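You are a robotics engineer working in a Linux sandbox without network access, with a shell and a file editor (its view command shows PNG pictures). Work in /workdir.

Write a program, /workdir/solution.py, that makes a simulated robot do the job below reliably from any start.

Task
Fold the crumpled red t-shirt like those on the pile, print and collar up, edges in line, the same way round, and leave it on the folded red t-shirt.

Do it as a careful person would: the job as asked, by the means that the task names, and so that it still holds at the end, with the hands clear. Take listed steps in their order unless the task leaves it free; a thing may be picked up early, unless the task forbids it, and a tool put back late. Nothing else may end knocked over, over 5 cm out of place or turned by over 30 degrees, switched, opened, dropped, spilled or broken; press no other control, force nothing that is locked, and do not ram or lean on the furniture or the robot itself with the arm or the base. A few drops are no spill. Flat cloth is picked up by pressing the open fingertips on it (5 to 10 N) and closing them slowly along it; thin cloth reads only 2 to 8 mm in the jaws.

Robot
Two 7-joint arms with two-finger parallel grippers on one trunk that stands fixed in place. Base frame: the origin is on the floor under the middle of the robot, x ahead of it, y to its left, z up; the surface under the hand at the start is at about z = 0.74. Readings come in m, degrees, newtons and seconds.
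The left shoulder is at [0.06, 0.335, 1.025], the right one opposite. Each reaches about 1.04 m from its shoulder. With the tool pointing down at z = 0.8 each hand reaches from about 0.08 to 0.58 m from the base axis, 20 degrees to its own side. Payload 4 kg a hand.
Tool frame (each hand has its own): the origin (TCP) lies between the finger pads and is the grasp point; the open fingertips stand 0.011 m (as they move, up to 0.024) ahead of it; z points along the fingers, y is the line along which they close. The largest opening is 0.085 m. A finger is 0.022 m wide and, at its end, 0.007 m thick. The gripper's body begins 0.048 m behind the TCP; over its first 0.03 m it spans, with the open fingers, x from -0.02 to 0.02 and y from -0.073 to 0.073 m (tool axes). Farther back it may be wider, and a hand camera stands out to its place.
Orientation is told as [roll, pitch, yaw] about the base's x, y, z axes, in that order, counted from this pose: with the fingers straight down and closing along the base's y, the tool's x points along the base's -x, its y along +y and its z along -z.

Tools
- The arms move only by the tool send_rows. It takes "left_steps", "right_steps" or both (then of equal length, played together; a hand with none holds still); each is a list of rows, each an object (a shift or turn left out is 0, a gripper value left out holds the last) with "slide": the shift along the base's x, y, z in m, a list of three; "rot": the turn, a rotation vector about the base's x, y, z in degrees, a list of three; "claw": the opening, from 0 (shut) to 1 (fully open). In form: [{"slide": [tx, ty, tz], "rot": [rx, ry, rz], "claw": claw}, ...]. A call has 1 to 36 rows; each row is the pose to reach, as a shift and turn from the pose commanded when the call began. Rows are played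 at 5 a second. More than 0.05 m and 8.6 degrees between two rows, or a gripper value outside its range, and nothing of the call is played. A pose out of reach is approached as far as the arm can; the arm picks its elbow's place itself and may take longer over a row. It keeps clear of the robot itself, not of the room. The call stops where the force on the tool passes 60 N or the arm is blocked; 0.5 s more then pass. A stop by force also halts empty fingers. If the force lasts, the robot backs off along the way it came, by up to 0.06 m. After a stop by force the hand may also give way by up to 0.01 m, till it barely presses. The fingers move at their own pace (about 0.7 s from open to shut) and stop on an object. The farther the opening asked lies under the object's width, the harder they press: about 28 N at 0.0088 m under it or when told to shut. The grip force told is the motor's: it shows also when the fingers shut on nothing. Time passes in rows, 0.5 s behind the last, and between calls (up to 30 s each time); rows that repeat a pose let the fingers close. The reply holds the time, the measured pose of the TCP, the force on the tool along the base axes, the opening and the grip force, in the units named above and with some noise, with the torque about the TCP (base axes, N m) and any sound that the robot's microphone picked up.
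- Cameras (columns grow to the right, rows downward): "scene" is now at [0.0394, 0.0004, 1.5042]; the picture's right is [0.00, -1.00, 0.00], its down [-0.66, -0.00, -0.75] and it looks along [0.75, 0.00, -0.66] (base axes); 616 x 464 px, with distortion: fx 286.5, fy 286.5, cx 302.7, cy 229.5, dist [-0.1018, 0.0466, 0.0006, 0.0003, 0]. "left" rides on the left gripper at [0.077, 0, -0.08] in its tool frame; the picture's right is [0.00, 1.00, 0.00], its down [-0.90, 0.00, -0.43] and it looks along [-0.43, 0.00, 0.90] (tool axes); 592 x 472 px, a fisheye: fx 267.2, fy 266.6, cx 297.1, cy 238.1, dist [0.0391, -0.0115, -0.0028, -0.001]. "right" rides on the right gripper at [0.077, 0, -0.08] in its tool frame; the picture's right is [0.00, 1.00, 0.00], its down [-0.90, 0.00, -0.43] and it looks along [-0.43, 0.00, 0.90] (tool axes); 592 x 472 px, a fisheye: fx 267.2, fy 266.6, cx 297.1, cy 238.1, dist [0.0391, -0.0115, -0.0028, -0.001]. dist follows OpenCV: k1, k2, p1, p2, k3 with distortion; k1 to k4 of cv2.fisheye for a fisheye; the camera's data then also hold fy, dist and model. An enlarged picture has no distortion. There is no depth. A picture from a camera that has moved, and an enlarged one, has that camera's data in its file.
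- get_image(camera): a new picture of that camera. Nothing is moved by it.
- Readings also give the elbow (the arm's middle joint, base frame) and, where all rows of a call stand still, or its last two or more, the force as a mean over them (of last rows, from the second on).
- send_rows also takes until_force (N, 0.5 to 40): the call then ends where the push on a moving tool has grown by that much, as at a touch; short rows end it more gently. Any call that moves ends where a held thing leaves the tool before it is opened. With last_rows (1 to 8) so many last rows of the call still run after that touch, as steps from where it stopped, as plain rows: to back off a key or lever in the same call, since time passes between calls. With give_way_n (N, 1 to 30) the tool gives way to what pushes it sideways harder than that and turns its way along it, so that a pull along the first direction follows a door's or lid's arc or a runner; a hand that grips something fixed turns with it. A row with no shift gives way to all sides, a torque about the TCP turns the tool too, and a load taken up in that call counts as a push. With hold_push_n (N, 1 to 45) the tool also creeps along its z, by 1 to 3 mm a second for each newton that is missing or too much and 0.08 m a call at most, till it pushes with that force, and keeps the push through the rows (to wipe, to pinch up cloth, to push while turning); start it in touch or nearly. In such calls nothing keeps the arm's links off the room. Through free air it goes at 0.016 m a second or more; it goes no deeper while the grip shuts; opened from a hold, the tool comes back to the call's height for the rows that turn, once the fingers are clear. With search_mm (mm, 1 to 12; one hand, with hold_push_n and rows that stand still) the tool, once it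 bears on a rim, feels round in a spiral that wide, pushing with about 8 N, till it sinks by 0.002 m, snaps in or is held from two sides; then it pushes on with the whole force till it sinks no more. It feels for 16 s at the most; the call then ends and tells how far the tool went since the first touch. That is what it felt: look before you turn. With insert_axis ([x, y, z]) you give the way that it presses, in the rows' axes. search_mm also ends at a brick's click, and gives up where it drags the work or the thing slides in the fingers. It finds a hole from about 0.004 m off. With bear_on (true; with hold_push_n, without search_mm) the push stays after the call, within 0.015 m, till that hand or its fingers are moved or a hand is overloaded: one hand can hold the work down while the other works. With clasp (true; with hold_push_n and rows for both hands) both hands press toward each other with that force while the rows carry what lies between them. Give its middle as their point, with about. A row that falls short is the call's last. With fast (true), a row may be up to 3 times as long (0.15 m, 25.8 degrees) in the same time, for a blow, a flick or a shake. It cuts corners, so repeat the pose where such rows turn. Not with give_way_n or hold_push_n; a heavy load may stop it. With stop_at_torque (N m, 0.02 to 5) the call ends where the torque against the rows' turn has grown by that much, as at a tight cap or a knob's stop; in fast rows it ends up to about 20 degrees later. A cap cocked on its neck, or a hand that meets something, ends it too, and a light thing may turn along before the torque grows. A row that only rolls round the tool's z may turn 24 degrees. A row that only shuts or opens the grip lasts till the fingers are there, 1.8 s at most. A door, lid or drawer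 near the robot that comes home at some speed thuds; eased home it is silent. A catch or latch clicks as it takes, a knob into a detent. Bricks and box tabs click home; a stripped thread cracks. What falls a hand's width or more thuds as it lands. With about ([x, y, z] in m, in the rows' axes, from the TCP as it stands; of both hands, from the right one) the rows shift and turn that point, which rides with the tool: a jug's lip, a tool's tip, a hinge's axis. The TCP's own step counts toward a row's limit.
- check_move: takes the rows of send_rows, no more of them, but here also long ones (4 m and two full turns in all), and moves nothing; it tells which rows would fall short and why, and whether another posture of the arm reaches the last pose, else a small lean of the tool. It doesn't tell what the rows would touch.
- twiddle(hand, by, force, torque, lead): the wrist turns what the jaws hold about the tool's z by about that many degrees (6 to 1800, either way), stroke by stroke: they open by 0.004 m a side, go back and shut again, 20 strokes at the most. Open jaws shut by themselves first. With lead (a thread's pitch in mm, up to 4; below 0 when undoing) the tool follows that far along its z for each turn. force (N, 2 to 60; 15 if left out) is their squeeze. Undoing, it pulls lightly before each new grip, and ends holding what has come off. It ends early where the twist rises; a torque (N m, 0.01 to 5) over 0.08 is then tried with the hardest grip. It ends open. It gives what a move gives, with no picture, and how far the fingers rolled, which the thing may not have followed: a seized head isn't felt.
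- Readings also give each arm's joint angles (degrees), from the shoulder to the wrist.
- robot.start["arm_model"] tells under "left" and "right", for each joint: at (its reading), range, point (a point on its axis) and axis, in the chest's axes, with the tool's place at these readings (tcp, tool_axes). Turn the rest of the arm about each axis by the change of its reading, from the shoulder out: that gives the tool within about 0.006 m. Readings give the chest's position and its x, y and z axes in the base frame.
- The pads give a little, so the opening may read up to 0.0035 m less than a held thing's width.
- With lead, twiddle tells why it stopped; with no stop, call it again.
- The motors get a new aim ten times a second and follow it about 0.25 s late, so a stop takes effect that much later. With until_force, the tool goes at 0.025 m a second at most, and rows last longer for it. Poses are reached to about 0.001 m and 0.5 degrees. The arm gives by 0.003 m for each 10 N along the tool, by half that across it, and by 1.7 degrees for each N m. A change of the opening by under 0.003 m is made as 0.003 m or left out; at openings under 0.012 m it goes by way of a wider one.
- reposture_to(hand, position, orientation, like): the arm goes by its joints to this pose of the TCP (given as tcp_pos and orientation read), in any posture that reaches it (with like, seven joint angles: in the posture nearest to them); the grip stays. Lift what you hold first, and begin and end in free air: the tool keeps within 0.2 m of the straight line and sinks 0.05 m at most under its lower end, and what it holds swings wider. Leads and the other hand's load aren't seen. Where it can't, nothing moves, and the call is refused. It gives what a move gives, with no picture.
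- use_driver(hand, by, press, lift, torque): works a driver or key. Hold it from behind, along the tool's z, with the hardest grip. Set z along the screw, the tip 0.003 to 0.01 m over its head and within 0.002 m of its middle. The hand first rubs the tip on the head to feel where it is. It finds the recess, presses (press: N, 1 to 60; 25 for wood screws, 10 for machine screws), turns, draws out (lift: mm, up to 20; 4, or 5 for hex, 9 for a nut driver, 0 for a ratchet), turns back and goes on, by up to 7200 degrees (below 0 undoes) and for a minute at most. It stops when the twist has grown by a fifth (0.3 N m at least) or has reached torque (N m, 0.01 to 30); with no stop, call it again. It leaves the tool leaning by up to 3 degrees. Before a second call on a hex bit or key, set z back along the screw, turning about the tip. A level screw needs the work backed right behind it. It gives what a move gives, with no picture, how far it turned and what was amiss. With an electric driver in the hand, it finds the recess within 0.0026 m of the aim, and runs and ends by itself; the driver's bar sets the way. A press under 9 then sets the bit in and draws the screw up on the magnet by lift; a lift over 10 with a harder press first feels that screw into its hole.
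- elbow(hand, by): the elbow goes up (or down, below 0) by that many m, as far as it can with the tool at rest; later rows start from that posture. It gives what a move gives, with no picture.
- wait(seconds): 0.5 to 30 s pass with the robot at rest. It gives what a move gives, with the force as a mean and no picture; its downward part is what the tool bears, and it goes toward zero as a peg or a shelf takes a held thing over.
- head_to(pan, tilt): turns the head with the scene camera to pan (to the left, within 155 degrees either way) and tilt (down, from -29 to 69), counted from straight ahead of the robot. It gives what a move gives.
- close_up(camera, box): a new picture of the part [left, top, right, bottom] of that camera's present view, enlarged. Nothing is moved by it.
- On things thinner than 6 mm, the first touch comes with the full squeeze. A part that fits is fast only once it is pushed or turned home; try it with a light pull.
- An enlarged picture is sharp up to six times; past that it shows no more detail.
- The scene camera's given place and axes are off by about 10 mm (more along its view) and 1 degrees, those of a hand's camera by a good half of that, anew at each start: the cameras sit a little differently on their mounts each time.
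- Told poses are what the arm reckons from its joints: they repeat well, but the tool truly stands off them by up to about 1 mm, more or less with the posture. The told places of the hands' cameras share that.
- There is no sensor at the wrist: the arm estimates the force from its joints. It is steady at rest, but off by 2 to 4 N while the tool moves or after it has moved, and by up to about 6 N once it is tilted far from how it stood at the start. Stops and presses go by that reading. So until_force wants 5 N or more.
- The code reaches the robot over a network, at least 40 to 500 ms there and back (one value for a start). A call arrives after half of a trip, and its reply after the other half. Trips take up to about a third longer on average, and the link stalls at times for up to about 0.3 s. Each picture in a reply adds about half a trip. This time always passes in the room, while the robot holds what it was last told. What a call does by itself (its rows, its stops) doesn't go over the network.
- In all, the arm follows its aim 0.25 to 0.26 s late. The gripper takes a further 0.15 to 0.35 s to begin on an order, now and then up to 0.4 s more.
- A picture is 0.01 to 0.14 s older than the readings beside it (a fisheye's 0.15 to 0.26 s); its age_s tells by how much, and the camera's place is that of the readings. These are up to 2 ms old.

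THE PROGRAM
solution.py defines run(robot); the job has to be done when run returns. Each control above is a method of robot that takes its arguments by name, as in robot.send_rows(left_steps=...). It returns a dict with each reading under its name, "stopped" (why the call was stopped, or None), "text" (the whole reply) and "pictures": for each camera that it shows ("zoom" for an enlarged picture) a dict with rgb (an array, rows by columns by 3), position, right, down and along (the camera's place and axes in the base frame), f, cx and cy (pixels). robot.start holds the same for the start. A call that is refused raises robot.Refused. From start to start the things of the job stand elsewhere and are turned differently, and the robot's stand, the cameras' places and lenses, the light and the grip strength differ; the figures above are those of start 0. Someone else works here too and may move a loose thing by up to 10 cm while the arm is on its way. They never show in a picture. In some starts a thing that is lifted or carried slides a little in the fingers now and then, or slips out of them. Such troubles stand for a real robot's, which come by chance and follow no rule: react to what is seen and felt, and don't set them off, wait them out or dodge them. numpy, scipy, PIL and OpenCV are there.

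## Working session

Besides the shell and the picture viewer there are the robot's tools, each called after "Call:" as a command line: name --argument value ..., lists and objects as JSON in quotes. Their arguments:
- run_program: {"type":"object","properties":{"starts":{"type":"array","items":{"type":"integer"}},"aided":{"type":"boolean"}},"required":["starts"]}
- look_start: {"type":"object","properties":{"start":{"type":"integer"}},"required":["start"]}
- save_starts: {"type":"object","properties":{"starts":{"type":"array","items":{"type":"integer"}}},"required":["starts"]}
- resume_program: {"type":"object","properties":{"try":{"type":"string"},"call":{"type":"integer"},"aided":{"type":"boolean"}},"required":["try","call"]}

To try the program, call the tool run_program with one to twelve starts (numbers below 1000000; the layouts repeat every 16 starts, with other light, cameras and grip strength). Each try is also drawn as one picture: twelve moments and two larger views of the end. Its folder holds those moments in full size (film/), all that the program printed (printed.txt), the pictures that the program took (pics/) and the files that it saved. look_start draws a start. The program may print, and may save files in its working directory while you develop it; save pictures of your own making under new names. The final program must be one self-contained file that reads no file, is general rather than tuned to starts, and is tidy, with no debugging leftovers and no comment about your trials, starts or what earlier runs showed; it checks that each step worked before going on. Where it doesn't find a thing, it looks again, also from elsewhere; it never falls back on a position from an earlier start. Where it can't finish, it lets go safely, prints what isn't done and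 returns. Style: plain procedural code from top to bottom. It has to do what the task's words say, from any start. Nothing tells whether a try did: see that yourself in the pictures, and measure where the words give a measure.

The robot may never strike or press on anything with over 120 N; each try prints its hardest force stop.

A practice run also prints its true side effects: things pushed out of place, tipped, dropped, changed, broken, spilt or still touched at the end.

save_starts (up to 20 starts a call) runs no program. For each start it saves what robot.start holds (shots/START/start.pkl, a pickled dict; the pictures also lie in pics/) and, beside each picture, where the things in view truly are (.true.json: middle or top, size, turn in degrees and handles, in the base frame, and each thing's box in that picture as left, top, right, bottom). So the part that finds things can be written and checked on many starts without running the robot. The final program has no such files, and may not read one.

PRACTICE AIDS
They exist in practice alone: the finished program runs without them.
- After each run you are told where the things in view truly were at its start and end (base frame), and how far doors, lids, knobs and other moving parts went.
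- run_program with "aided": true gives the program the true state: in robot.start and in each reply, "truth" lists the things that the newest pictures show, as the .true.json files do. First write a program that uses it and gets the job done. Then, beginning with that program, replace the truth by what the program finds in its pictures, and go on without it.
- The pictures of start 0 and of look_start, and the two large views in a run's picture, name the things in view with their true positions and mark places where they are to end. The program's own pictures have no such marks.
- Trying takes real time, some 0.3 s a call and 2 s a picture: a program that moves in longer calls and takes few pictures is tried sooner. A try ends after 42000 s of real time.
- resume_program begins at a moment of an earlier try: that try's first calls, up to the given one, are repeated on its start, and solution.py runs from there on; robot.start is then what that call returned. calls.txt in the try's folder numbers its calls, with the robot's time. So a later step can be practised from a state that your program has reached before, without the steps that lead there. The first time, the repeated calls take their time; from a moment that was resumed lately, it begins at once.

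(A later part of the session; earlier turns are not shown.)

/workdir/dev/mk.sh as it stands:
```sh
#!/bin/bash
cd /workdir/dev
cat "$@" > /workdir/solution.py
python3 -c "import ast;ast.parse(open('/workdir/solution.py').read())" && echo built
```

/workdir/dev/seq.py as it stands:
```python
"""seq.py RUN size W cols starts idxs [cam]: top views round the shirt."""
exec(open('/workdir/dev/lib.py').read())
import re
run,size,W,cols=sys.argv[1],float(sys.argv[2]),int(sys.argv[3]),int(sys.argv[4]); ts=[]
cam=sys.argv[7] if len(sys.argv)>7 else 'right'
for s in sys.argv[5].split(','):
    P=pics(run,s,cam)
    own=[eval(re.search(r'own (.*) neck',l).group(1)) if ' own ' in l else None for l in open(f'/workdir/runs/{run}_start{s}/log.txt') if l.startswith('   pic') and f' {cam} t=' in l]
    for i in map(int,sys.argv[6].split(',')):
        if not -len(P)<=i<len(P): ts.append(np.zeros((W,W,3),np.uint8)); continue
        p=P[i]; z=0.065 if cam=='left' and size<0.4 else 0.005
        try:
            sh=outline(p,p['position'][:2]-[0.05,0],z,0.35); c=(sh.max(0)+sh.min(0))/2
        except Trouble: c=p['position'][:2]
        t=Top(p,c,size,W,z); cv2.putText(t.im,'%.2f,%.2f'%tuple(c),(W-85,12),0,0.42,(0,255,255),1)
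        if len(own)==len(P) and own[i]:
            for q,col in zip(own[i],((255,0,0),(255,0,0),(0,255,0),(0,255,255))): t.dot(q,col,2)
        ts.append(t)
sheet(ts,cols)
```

```bash
cd /workdir/runs; nproc; uptime; sed -e 's/Fz=[-0-9.]* //g' -e 's/ q=[-0-9,]*//g' 029_start103/log.txt | awk '/NOTE hem/{n++} n>=2' | grep -v "^   pic" | head -22 | cut -c1-200; cd ../dev; python3 seq.py 029 0.7 260 6 103,97 3,4,5,6,7,8
```

```text
2
 11:05:21 up 17:27,  0 users,  load average: 0.01, 0.01, 0.00
NOTE hem [0.782, 0.107] [0.78, -0.197]
[pinch<pinch<hang<lay_flat] t=75.1 real=1970  | l 0.777 0.093 0.083 100 7 -21 w=0.0312 | r 0.776 -0.185 0.082 80 6 13 w=0.0312
[pinch<pinch<hang<lay_flat] t=78.2 real=2058  | l 0.761 0.092 0.007 100 3 -20 w=0.0030 | r 0.760 -0.182 0.004 80 2 12 w=0.0042
[hang<lay_flat] t=82.8 real=2211  | l 0.300 0.101 0.469 90 0 -20 w=0.0030 | r 0.300 -0.181 0.469 90 -0 20 w=0.0042
[carry_out<hang<lay_flat] t=89.5 real=2405  | l 0.795 0.108 0.100 90 11 -18 w=0.0293 | r 0.796 -0.188 0.099 90 9 17 w=0.0300
[view<look<lay_flat] t=92.4 real=2408  | r 0.590 -0.040 0.280 0 0 -0 w=0.0851 | l 0.459 0.450 0.279 0 0 0 w=0.0353
NOTE state ['draw', 'spread', 'hang', 'hang'] wide True hem True collar True print 0.0
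NOTE flat [0.373, -0.043] -179.058 [0.417, 0.41, 0.411] [0.319, 0.317, 0.314] [0.218, 0.18] area 0.131
NOTE hem [0.786, 0.112] [0.789, -0.184]
[pinch<pinch<hang<lay_flat] t=95.5 real=2412  | l 0.784 0.098 0.087 101 7 -22 w=0.0312 | r 0.786 -0.176 0.086 81 7 20 w=0.0315
[pinch<pinch<hang<lay_flat] t=98.2 real=2490  | l 0.766 0.096 0.006 101 4 -22 w=0.0030 | r 0.769 -0.170 0.006 80 3 20 w=0.0046
[hang<lay_flat] t=103.0 real=2670  | l 0.300 0.101 0.470 90 0 -20 w=0.0030 | r 0.300 -0.181 0.469 90 0 20 w=0.0046
[carry_out<hang<lay_flat] t=109.4 real=2898  | l 0.795 0.107 0.098 90 10 -18 w=0.0304 | r 0.795 -0.188 0.099 90 9 17 w=0.0296
[view<look<lay_flat] t=112.3 real=2993  | r 0.590 -0.041 0.280 -0 -0 -0 w=0.0851 | l 0.460 0.449 0.280 -0 -0 -0 w=0.0365
TROUBLE contour_near<look<lay_flat the shirt is not where it was looked for
[make_room<find_shirts<look<lay_flat] t=115.1 real=2998  | r 0.461 -0.450 0.279 0 -0 -0 w=0.0357
```

View /tmp/m.png

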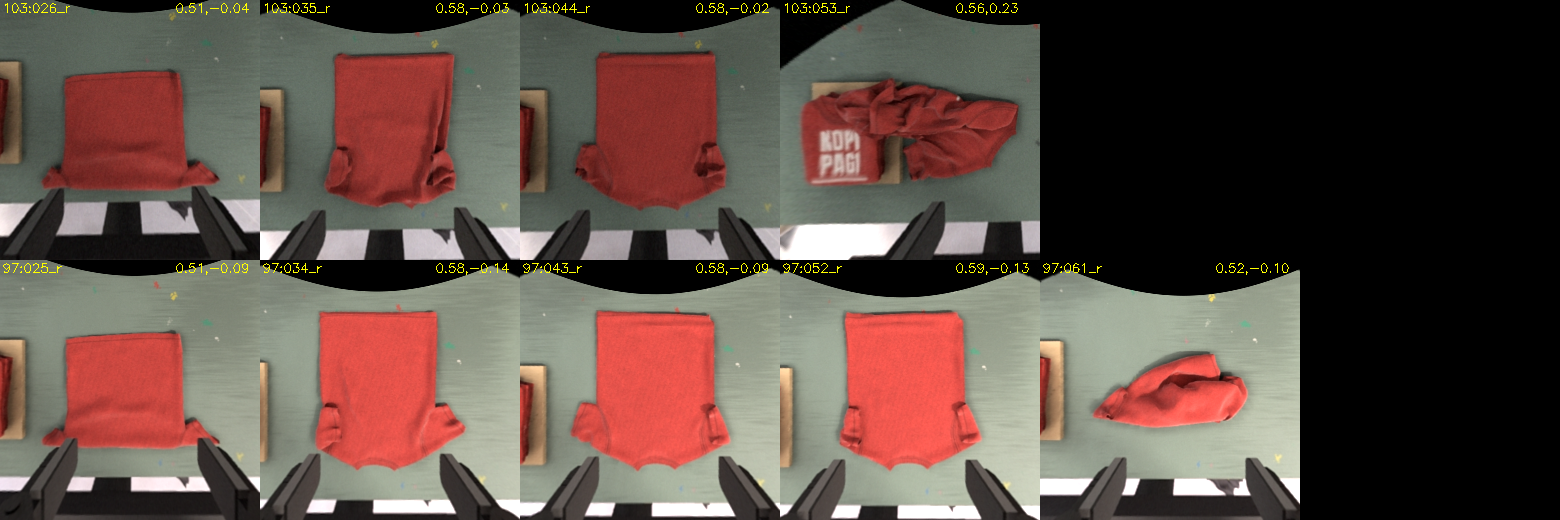

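View /workdir/runs/029_start103/film.png

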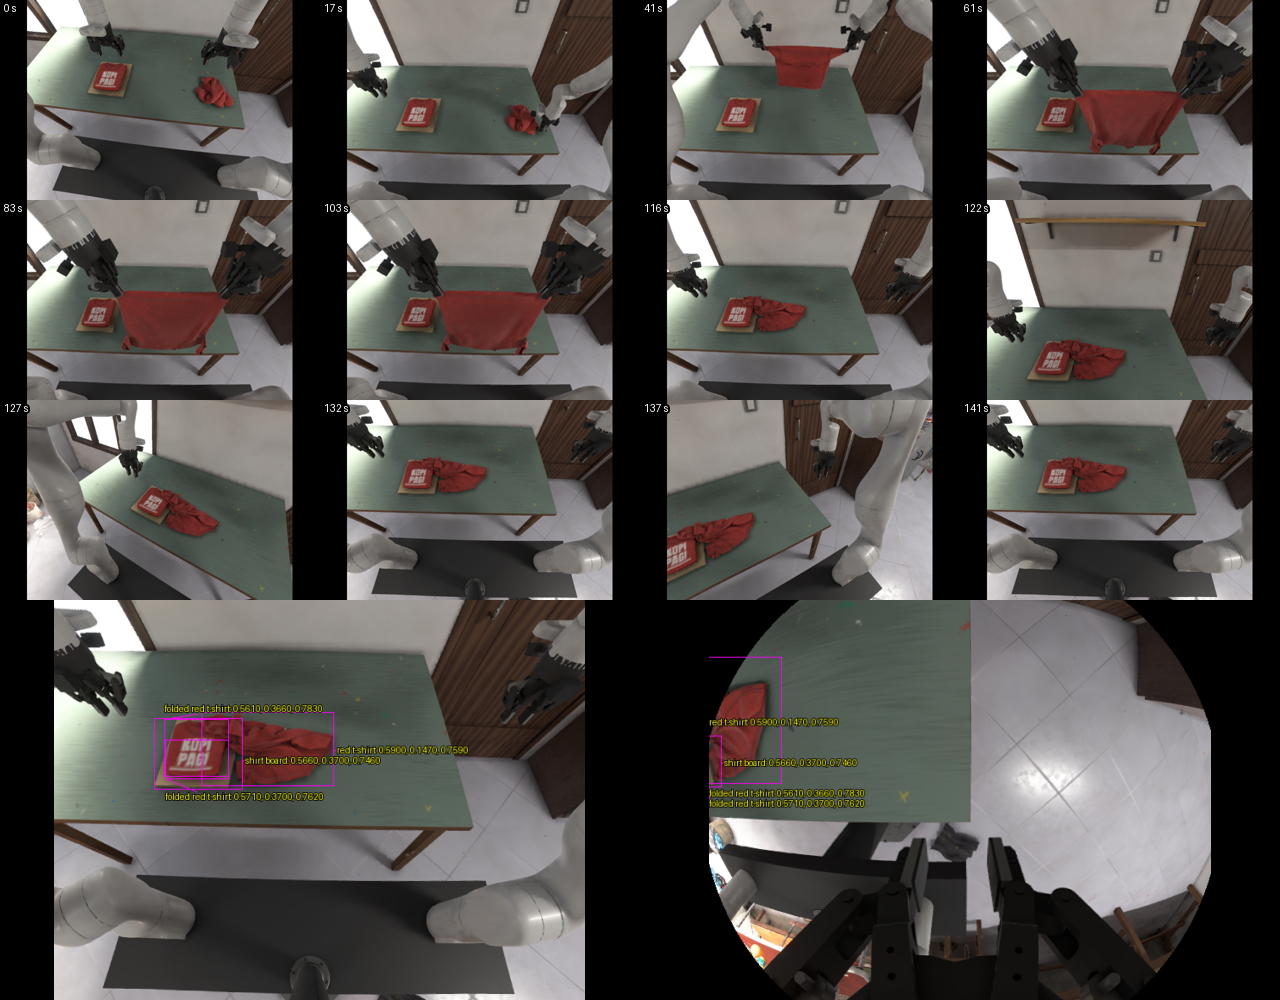

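```bash
cd /workdir/src && wc -l *.py && cat mk.sh && cat a_geo.py b_arm.py
```

```text
  142 a_geo.py
  162 b_arm.py
  138 c_see.py
   70 d_grip.py
  360 e_job.py
    3 v.py
   11 x_d.py
   11 x_e.py
   13 x_survey.py
  115 z_dev.py
 1025 total
#!/bin/bash
cd /workdir/src
cat a_geo.py b_arm.py c_see.py "$@" > /workdir/solution.py
python3 -c "import ast;ast.parse(open('/workdir/solution.py').read())" && echo built
"""Shake out the crumpled t-shirt, fold it like those on the pile and lay it on top of them."""
import cv2
import numpy as np
from scipy.optimize import least_squares
from scipy.spatial import cKDTree
from scipy.spatial.transform import Rotation

TABLE = 0.74                        # heights below are counted from the table top
FINGER = 0.0245                     # from the TCP to the tips of the shut fingers
SIDE = {'left': 1, 'right': -1}
OTHER = {'left': 'right', 'right': 'left'}

LENGTH = 0.44                       # of the flat shirt, from the points of the collar to the hem
WIDTH = 0.314                       # of its body

STATE = {}                          # the robot, its last reply, the poses last sent, the cameras' corrections


class Trouble(Exception):
    """A step did not come out as it should."""


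class Missed(Trouble):
    """The fingers caught no cloth; it still lies where it lay."""


def need(condition, complaint):
    if not condition:
        raise Trouble(complaint)


# ---------------------------------------------------------------- plane geometry

def unit(v):
    return np.asarray(v, float) / max(np.linalg.norm(v), 1e-9)


def heading(v):
    return np.degrees(np.arctan2(v[1], v[0]))


def toward(angle):
    return np.array([np.cos(np.radians(angle)), np.sin(np.radians(angle))])


def left_of(v):
    return np.array([-v[1], v[0]])


def wrap(angle, near=0.0, period=360.0):
    return near + (angle - near + period / 2) % period - period / 2


def area_of(shape):
    return cv2.contourArea(shape.astype(np.float32))


def middle_of(shape):
    m = cv2.moments(shape.astype(np.float32))
    return np.array([m['m10'], m['m01']]) / m['m00']


def evenly(shape, step=0.002):
    """A closed outline with its points at equal steps."""
    loop = np.vstack([shape, shape[:1]])
    s = np.r_[0, np.cumsum(np.linalg.norm(np.diff(loop, axis=0), axis=1))]
    t = np.arange(0, s[-1], step)
    return np.c_[np.interp(t, s, loop[:, 0]), np.interp(t, s, loop[:, 1])]


def gaps(points, shape):
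    """Signed distances of points from a closed outline."""
    t = np.roll(shape, -3, 0) - np.roll(shape, 3, 0)
    n = np.c_[t[:, 1], -t[:, 0]] / np.maximum(np.linalg.norm(t, axis=1), 1e-9)[:, None]
    d, k = cKDTree(shape).query(points)
    along = ((points - shape[k]) * n[k]).sum(1)
    return np.where(d < 0.004, along, np.sign(along) * d)


def edge_from(shape, start, way, band=0.008):
    """The point where the outline ends, going from `start` along `way`."""
    d = shape - start
    near = np.abs(d @ left_of(way)) < band
    need(near.any(), 'there is no edge of cloth where one should be')
    return start + way * (d[near] @ way).max()


def way_out(shape, k, reach=0.03):
    """The way out of the cloth at point k of an even outline."""
    n = int(reach / 0.002)
    return unit(unit(shape[k] - shape[k - n]) + unit(shape[k] - shape[(k + n) % len(shape)]))


def farthest(shape, way):
    return shape[(shape @ way).argmax()]


def lobes_of(shape):
    """Tip and way out of each lobe of an outline; those that stick out far and are broad come first."""
    middle = middle_of(shape)
    r = np.linalg.norm(shape - middle, axis=1)
    mask = cv2.fillPoly(np.zeros((800, 800), np.uint8), [((shape - middle) * 1000 + 400).round().astype(np.int32)], 1)
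    core = np.argwhere(cv2.distanceTransform(mask, cv2.DIST_L2, 5) > 20)[:, ::-1] / 1000 - 0.4

    def bulk(k):
        near = np.linalg.norm(core + middle - shape[k], axis=1) < 0.045
        return min(r[k] - 0.02, np.linalg.norm(core[near], axis=1).max(initial=r[k] - 0.06))
    peaks = [k for k in range(len(r)) if r[k] == np.roll(r, 20 - k)[:41].max()]
    return [(shape[k], way_out(shape, k)) for k in sorted(peaks, key=lambda k: -bulk(k))]


def hem_of(shape):
    """The two corners of a hem that lies beyond the sleeves and midway between them (the left one first), or None."""
    band = shape[shape[:, 0] > shape[:, 0].max() - 0.06]
    a, b = farthest(band, (1, 1)), farthest(band, (1, -1))
    tips = np.array([farthest(shape, (0, 1)), farthest(shape, (0, -1))])
    beyond, aside = (a + b) / 2 - tips.mean(0)
    return (a, b) if 0.255 < np.linalg.norm(a - b) < 0.35 and beyond > 0.06 and abs(aside) < 0.08 else None


def collar_of(shape):
    """The two points of a collar that faces the robot (the left one first), or None."""
    corners = np.sort(cv2.convexHull(shape.astype(np.float32), returnPoints=False)[:, 0])
    middle = (shape[:, 1].min() + shape[:, 1].max()) / 2
    best, deepest = None, 0.006
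    for i, j in zip(corners, np.roll(corners, -1)):
        a, b = sorted((shape[i], shape[j]), key=lambda p: -p[1])
        inward = -left_of(unit(a - b))
        depth = ((np.roll(shape, -i, 0)[:(j - i) % len(shape) + 1] - a) @ inward).max()
        foremost = min(a[0], b[0]) < shape[:, 0].min() + 0.01 and b[1] - 0.035 < middle < a[1] + 0.035
        if foremost and 0.075 < np.linalg.norm(a - b) < 0.135 and inward[0] > 0.93 and deepest < depth < 0.04:
            best, deepest = (a, b), depth
    return best


def frame_of(shape, neck):
    """The middle of the collar (`neck` where it does not show), the way from the hem to it, and the way to the robot's left."""
    neck = np.mean(collar_of(shape) or [neck], 0)
    foot = np.mean([edge_from(shape, neck + (0.36, 0), toward(a)) for a in (90, -90)], 0)
    return neck, unit(neck - foot), -left_of(unit(neck - foot))


# ---------------------------------------------------------------- arms

def pose(xy, z, yaw, lean=(0.0, 0.0), claw=np.nan):
    """Place and height of the fingertips, heading of the camera's side, lean of the fingers, opening."""
    return np.array([xy[0], xy[1], z, yaw, lean[0], lean[1], claw], float)


def shifted(p, dxy=(0, 0), dz=0.0, claw=np.nan, lean=None, yaw=None):
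    return pose(p[:2] + dxy, p[2] + dz, p[3] if yaw is None else yaw, p[4:6] if lean is None else lean, claw)


def placed(p, xy, z, claw=np.nan, lean=None, yaw=None):
    return shifted(p, np.array(xy) - p[:2], z - p[2], claw, lean, yaw)


def inward(hand, amount):
    return np.array([0.0, -SIDE[hand] * amount])


def parked(hand):
    return pose((0.46, 0.45 * SIDE[hand]), 0.28, 0.0, claw=0.42)


def tool_axis(lean):
    a = np.radians(np.hypot(*lean))
    return np.r_[np.sin(a) * unit(lean), -np.cos(a)]


def tcp_of(p):
    return p[:3] + [0, 0, TABLE] - FINGER * tool_axis(p[4:6])


def rotation_of(p):
    return Rotation.from_rotvec([p[5], -p[4], 0], degrees=True) * Rotation.from_euler('z', p[3] + 180, degrees=True)


def measured(hand, near):
    """The pose that the last reply tells, with the heading taken nearest to `near`."""
    R = Rotation.from_euler('xyz', STATE['reply'][hand + '_orientation'], degrees=True)
    z = R.apply([0, 0, -1])
    lean = unit(z[:2]) * np.degrees(np.arctan2(np.hypot(z[0], z[1]), -z[2]))
    upright = Rotation.from_rotvec([lean[1], -lean[0], 0], degrees=True).inv() * R
    tip = np.array(STATE['reply'][hand + '_tcp_pos']) + FINGER * z
    return pose(tip, tip[2] - TABLE, wrap(upright.as_euler('xyz', degrees=True)[2] - 180, near), lean)


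def shoulder(hand):
    return np.array([0.06, 0.335 * SIDE[hand], 1.025 - TABLE])


def azimuth(hand, xy):
    return heading(np.array(xy[:2]) - shoulder(hand)[:2])


def reachable(hand, xyz, lean):
    """Whether the wrist is within the arm's span, and need not bend too far."""
    z = tool_axis(lean)
    arm = np.array(xyz[:3]) - 0.334 * z - shoulder(hand)
    d = np.linalg.norm(arm)
    if not 0.30 < d < 0.70:
        return False
    bend = np.arccos((d * d + 0.314 ** 2 - 0.421 ** 2) / (2 * d * 0.314))
    return np.degrees(np.arccos(z @ arm / d) - bend) < 100


def within_reach(hand, p):
    """The same pose, leaned no more than the arm needs."""
    out = toward(azimuth(hand, p))
    for a in sorted(range(-50, 81), key=abs):
        if reachable(hand, p, p[4:6] + out * a):
            return np.r_[p[:4], p[4:6] + out * a, p[6]]
    return p


def row_to(begin, p):
    row = {'slide': (tcp_of(p) - tcp_of(begin)).tolist(), 'rot': (rotation_of(p) * rotation_of(begin).inv()).as_rotvec(degrees=True).tolist()}
    return row if np.isnan(p[6]) else dict(row, claw=float(np.clip(p[6], 0, 1)))


def play(paths, **options):
    """Send the poses as rows; tells whether all of them were played."""
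    for first in range(0, max(len(p) for p in paths.values()), 36):
        part = {hand: path[first:first + 36] for hand, path in paths.items()}
        rows = {hand + '_steps': [row_to(STATE[hand], p) for p in path] for hand, path in part.items()}
        try:
            reply = STATE['reply'] = STATE['robot'].send_rows(**rows, **options)
        except STATE['robot'].Refused:
            return False
        if reply['stopped'] or 'out of reach' in reply['text']:
            STATE.update({hand: measured(hand, STATE[hand][3]) for hand in part})
            return False
        STATE.update({hand: shifted(path[-1]) for hand, path in part.items()})
    return True


def between(hand, p, q, n):
    """n poses from p to q, each leaned as far as the arm needs."""
    return [within_reach(hand, np.r_[p[:6] + (q - p)[:6] * i / n, q[6]]) for i in range(1, n + 1)]


def move(ways, step=0.045, hold=0, **options):
    """Take each hand through its list of poses, in step with the other one."""
    step, turn = (0.11, 21.0) if options.get('fast') else (step, 8.0)
    paths = {hand: [STATE[hand]] for hand in ways}
    for k in range(max(len(w) for w in ways.values())):
        goal = {hand: within_reach(hand, w[min(k, len(w) - 1)]) for hand, w in ways.items()}
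        for n in range(1, 80):
            legs = {hand: between(hand, paths[hand][-1], p, n) for hand, p in goal.items()}
            rows = np.vstack([np.diff(paths[hand][-1:] + leg, axis=0) for hand, leg in legs.items()])
            if np.linalg.norm(rows[:, :3], axis=1).max() <= step and np.linalg.norm(rows[:, 3:6], axis=1).max() <= turn:
                break
        for hand, leg in legs.items():
            paths[hand] += leg
    return play({hand: path[1:] + path[-1:] * hold for hand, path in paths.items()}, **options)


def both(*pairs):
    return {hand: [pair[hand] for pair in pairs] for hand in SIDE}


def raise_elbow(hand):
    """Bring an arm that has wound itself up back to the plain posture, elbow on top; the tool keeps its pose."""
    p, q = STATE[hand], STATE['reply'][hand + '_joint angles']
    if q[1] < 0 or not -75 < q[2] < 45:
        like = [-SIDE[hand] * azimuth(hand, p), abs(q[1]), 0.0, q[3], 0.0, abs(q[5]), SIDE[hand] * (azimuth(hand, p) - p[3])]
        try:
            STATE['reply'] = STATE['robot'].reposture_to(hand=hand, position=tcp_of(p).tolist(), like=np.array(like).tolist(),
                                                         orientation=rotation_of(p).as_euler('xyz', degrees=True).tolist())
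            STATE[hand] = measured(hand, p[3])
        except STATE['robot'].Refused:
            pass


def make_room(hands):
    """Park the hands that are not among these."""
    idle = [hand for hand in SIDE if hand not in hands and np.linalg.norm((STATE[hand] - parked(hand))[:3]) > 0.02]
    if idle:
        move({hand: [parked(hand)] for hand in idle}, fast=True)
    for hand in idle:
        raise_elbow(hand)


def picture(camera):
    return corrected(STATE['robot'].get_image(camera=camera)['pictures'][camera], STATE['fix'].get(camera, np.zeros(6)))


def view(hand, xy, yaw=0.0, z=0.28):
    """A picture from a hand that points at xy; the other hand makes room."""
    out = toward(azimuth(hand, xy))
    for lean in range(45):
        p = pose(xy - out * z * np.tan(np.radians(lean)), z, yaw, out * lean, 1.0)
        if reachable(hand, p, p[4:6]):
            break
    else:
        p = pose(xy, z, yaw, claw=1.0)
    move({hand: [p], OTHER[hand]: [parked(OTHER[hand])]}, fast=True, hold=1)
    pic = picture(hand)
    for arm in SIDE:
        raise_elbow(arm)
    return pic
```

```bash
cd /workdir/src && cat c_see.py
```

```text
# ---------------------------------------------------------------- pictures

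def corrected(pic, fix):
    """The picture with its camera shifted and turned on its mount."""
    axes = np.array([pic['right'], pic['down'], pic['along']], float)
    right, down, along = Rotation.from_rotvec(fix[3:]).as_matrix() @ axes
    return dict(pic, right=right, down=down, along=along, position=np.array(pic['position']) + fix[:3] @ axes)


def lens_of(pic):
    K = np.array([[pic['f'], 0, pic['cx']], [0, pic.get('fy', pic['f']), pic['cy']], [0, 0, 1]], float)
    return K, np.array(pic.get('dist', np.zeros(4)), float)


def on_plane(pic, pixels, z):
    """Where the rays through these pixels meet the level z."""
    undistort = cv2.fisheye.undistortPoints if pic.get('model') == 'fisheye' else cv2.undistortPoints
    n = undistort(np.asarray(pixels, float).reshape(-1, 1, 2), *lens_of(pic)).reshape(-1, 2)
    d = n[:, :1] * pic['right'] + n[:, 1:] * pic['down'] + pic['along']
    return pic['position'][:2] + d[:, :2] * ((TABLE + z - pic['position'][2]) / np.minimum(d[:, 2], -0.05))[:, None]


def colours_at(pic, places, z):
    """The colours that a hand camera sees at these places on the level z."""
    d = np.c_[places.reshape(-1, 2), np.full(places.size // 2, TABLE + z)] - pic['position']
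    n = np.c_[d @ pic['right'], d @ pic['down']] / np.maximum(d @ pic['along'], 1e-3)[:, None]
    pixels = cv2.fisheye.distortPoints(n[:, None], *lens_of(pic)).reshape(places.shape).astype(np.float32)
    return cv2.remap(pic['rgb'].astype(np.float32), pixels[..., 0], pixels[..., 1], cv2.INTER_LINEAR)


def grid(middle, way, length, width, step=0.002):
    a, b = np.meshgrid(np.arange(-length / 2, length / 2, step), np.arange(-width / 2, width / 2, step), indexing='ij')
    return middle + a[..., None] * way + b[..., None] * left_of(way)


def redness(rgb):
    rgb = cv2.GaussianBlur(rgb.astype(np.float32), (0, 0), 0.9)
    return rgb[..., 0] / (rgb[..., 1] + rgb[..., 2] + 4)


def red_contours(pic):
    """Pixel outlines of the red things in a picture."""
    r = cv2.resize(redness(pic['rgb']), None, fx=2, fy=2, interpolation=cv2.INTER_LINEAR)
    if (r > 1.05).sum() < 400:
        return []
    level = np.median(r[r > 1.05])
    mask = cv2.morphologyEx((r > 0.72 * level).astype(np.uint8), cv2.MORPH_OPEN, np.ones((3, 3)))
    found = []
    for c in cv2.findContours(mask, cv2.RETR_EXTERNAL, cv2.CHAIN_APPROX_NONE)[0]:
        if cv2.contourArea(c) > 600:
            inside = cv2.drawContours(np.zeros_like(mask), [c], 0, 1, -1) & mask
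            if np.median(r[inside > 0]) > 0.88 * level:
                found.append(c[:, 0] / 2.0 - 0.25)
    return found


def contour_near(pic, xy, z, within=0.25):
    """The pixel outline of the piece of red cloth nearest to xy."""
    best = None
    for c in red_contours(pic):
        shape = on_plane(pic, c, z)
        if area_of(shape) > 0.012 and np.linalg.norm(middle_of(shape) - xy) < within:
            best, within = c, np.linalg.norm(middle_of(shape) - xy)
    need(best is not None, 'the shirt is not where it was looked for')
    return best


def print_in(pic, contour):
    """The pixels of white print within a pixel outline, and the share of it that they take."""
    inside = cv2.fillPoly(np.zeros(pic['rgb'].shape[:2], np.uint8), [contour.round().astype(np.int32)], 1)
    inside = cv2.erode(inside, np.ones((5, 5))) > 0
    green = pic['rgb'][..., 1].astype(float)
    white = inside & (green > np.median(pic['rgb'][..., 0][inside]) * 0.95)
    return np.argwhere(white)[:, ::-1], white.sum() / max(inside.sum(), 1)


def hull_of(contour):
    return evenly(cv2.convexHull(contour.astype(np.float32))[:, 0].astype(float), 1.0)


def box_around(shape, near=0.0):
    """Middle, long way (the one nearest to the heading `near`), length and width of the tightest rectangle."""
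    middle, _, angle = cv2.minAreaRect(shape.astype(np.float32))
    way = toward(wrap(angle, near, 90))
    return np.array(middle), way, np.ptp(shape @ way), np.ptp(shape @ left_of(way))


def shirts_in(pic):
    """(likeness to a pile, middle) for each piece of red cloth on the table, the most pile-like first."""
    found = []
    for c in red_contours(pic):
        shape = on_plane(pic, hull_of(c), 0.03)
        x, y = middle_of(shape)
        if 0.015 < area_of(shape) < 0.25 and 0.2 < x < 1.0 and abs(y) < 0.8:
            _, _, length, width = box_around(shape)
            printed = min(print_in(pic, hull_of(c))[1], 0.1)
            found.append((area_of(shape) / (length * width) + 2 * printed - max(0, length * width - 0.06) * 3, np.array([x, y])))
    return sorted(found, key=lambda f: -f[0])


def table_edge(pic, xy):
    """The x of the table's near edge: the first line across where the colour changes, coming from xy; or None."""
    places = grid(np.array([xy[0] - 0.25, xy[1]]), toward(180), 0.5, 0.4)
    rgb = cv2.GaussianBlur(colours_at(pic, places, 0.0), (0, 0), 1.0)
    tone = np.log(rgb + 8)
    hue = tone - tone.mean(2, keepdims=True)
    step = np.abs(tone[6:] - tone[:-6]).mean(2) + 3 * np.abs(hue[6:] - hue[:-6]).mean(2)
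    red = cv2.dilate((redness(rgb) > 0.85).astype(np.uint8), np.ones((15, 5)))[3:-3] > 0
    strength = np.percentile(np.where(red, 0, step), 35, axis=1)
    if strength.max() <= 0.2:
        return None
    first = np.argmax(strength > 0.2)
    return places[3 + first + strength[first:first + 6].argmax(), 0, 0]


def mount_error(pics, xy):
    """The camera's error on its mount that makes several views of flat cloth agree."""
    contours = [contour_near(p, xy, 0.003) for p in pics]
    spread = np.r_[[0.005] * 3, [0.008] * 3]

    def misfit(f, scale):
        shapes = [on_plane(corrected(p, f * spread), c, 0.003) for p, c in zip(pics, contours)]
        d = np.concatenate([gaps(shapes[i - 1][::8], shapes[i]) for i in range(len(pics))]) / scale
        return np.r_[0.5 * np.sign(d) * np.sqrt(np.log1p(d * d)), f]
    f = np.zeros(6)
    for scale in (0.006, 0.0015):
        f = least_squares(misfit, f, args=(scale,), max_nfev=15).x
    return f * spread


def height_of(pics, middle):
    """The level at which two views of a printed top agree."""
    def likeness(z):
        a, b = (colours_at(p, grid(middle, toward(0), 0.16, 0.14), z)[..., 1].ravel() for p in pics)
        return np.corrcoef(a, b)[0, 1]
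    return max(np.arange(0.01, 0.16, 0.001), key=likeness)
```

```bash
cd /workdir/src && cat d_grip.py
```

```text
# ---------------------------------------------------------------- pinching cloth

def grip(hand, xy, closing, lean=0.0, slack=0, camera=None, z=0.001):
    """A pinch pose with both fingertips level, closing within `slack` of the heading `closing`.

    `lean` keeps the wrist over on the hand's own side; `camera` is the side wanted for the camera."""
    best = None
    for turn in range(-slack, slack + 1, 5):
        across = toward(closing + turn + 90)
        for a in range(-64, 65, 2):
            cost = (turn / 30) ** 2 + (a / 45) ** 2 + (max(0, lean + SIDE[hand] * across[1] * a) / 6) ** 2
            if (best is None or cost < best[0]) and all(reachable(hand, np.r_[xy, z + up], across * a) for up in (0, 0.05)):
                best = cost, closing + turn + 90, across * a
    need(best is not None, 'the cloth is out of reach')
    yaw = wrap(best[1], azimuth(hand, xy) if camera is None else camera, 180)
    if toward(yaw) @ best[2] < -31:
        yaw += 180
    return pose(xy, z + 0.011 * np.sin(np.radians(np.hypot(*best[2]))), wrap(yaw, azimuth(hand, xy)), best[2])


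def jaw_line(p, way):
    """The line along which the fingers close, pointing to the side of `way`."""
    return toward(wrap(p[3] + 90, heading(way), 180))


def opened(p, claw, dz=0.0):
    """The pose at this opening; open fingers are shorter, so the hand goes in a little."""
    q = shifted(p, dz=dz, claw=claw)
    q[:3] += tool_axis(p[4:6]) * (FINGER - np.interp(claw, [0, 0.3, 0.6, 1.0], [FINGER, 0.024, 0.0205, 0.011]))
    return q


def holds(hand, least=0.0008):
    return least < STATE['reply'][hand + '_gripper_width'] < 0.018


def pinch(grips, claw, outs=(), least=0.0008):
    """Set the open fingertips on the cloth and close them along it.

    With `outs`, the inner finger stands still while the outer one sweeps the edge up to it."""
    def stage(hand, share, dz):
        aside = jaw_line(grips[hand], outs[hand]) * claw * share * 0.0425 if hand in outs else (0, 0)
        return opened(shifted(grips[hand], aside), claw * share, dz)
    ways = {hand: [shifted(stage(hand, 1, 0.14), inward(hand, -0.04 * (len(grips) - 1)), claw=claw), stage(hand, 1, 0.08)] for hand in grips}
    make_room(grips)
    need(move(ways, fast=True) or move(ways), 'the hand did not get over the cloth')
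    steps = ((1, 0.04), (1, 0.012), (1, 0.002), (0.85, -0.001), (0.55, 0), (0.25, -0.0005), (0, -0.001), (0, 0), (0, 0.001), (0, 0.002))
    need(move({hand: [stage(hand, *s) for s in steps] for hand in grips}), 'the hand did not get down on the cloth')
    if not all(holds(hand, least) for hand in grips):
        move({hand: letting_go(STATE[hand], outs[hand] * 0.02 if hand in outs else (0, 0), claw) for hand in grips})
        raise Missed('the fingers missed the cloth')


def letting_go(p, sweep, claw=0.35):
    """Poses that open the jaws, comb the cloth flat along `sweep` and rise."""
    steps = ((0.02, 0), (0.06, 0), (0.12, 0), (0.3, 0), (0.6, 0), (1.0, 0.002), (1.15, 0.02), (1.15, 0.055), (1.15, 0.09))
    return [shifted(p, np.array(sweep) * share, dz + 0.0003 * i, claw) for i, (share, dz) in enumerate(steps)]


def carry_out(ways, sweeps, claw=0.35, step=0.045):
    """Take held cloth through the poses, and let it go at the last one."""
    need(move({hand: w + letting_go(w[-1], sweeps[hand], claw) for hand, w in ways.items()}, step), 'the cloth did not go the whole way')


def arc(p, to, height, z, lean, yaw, n):
    """Poses from p over to `to` on half an ellipse."""
    return [placed(p, p[:2] + (to - p[:2]) * (1 - np.cos(np.pi * f)) / 2, p[2] + (z - p[2]) * f + height * np.sin(np.pi * f),
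                   lean=p[4:6] + (lean - p[4:6]) * f, yaw=p[3] + (yaw - p[3]) * f) for f in np.linspace(0, 1, n + 1)[1:]]
```

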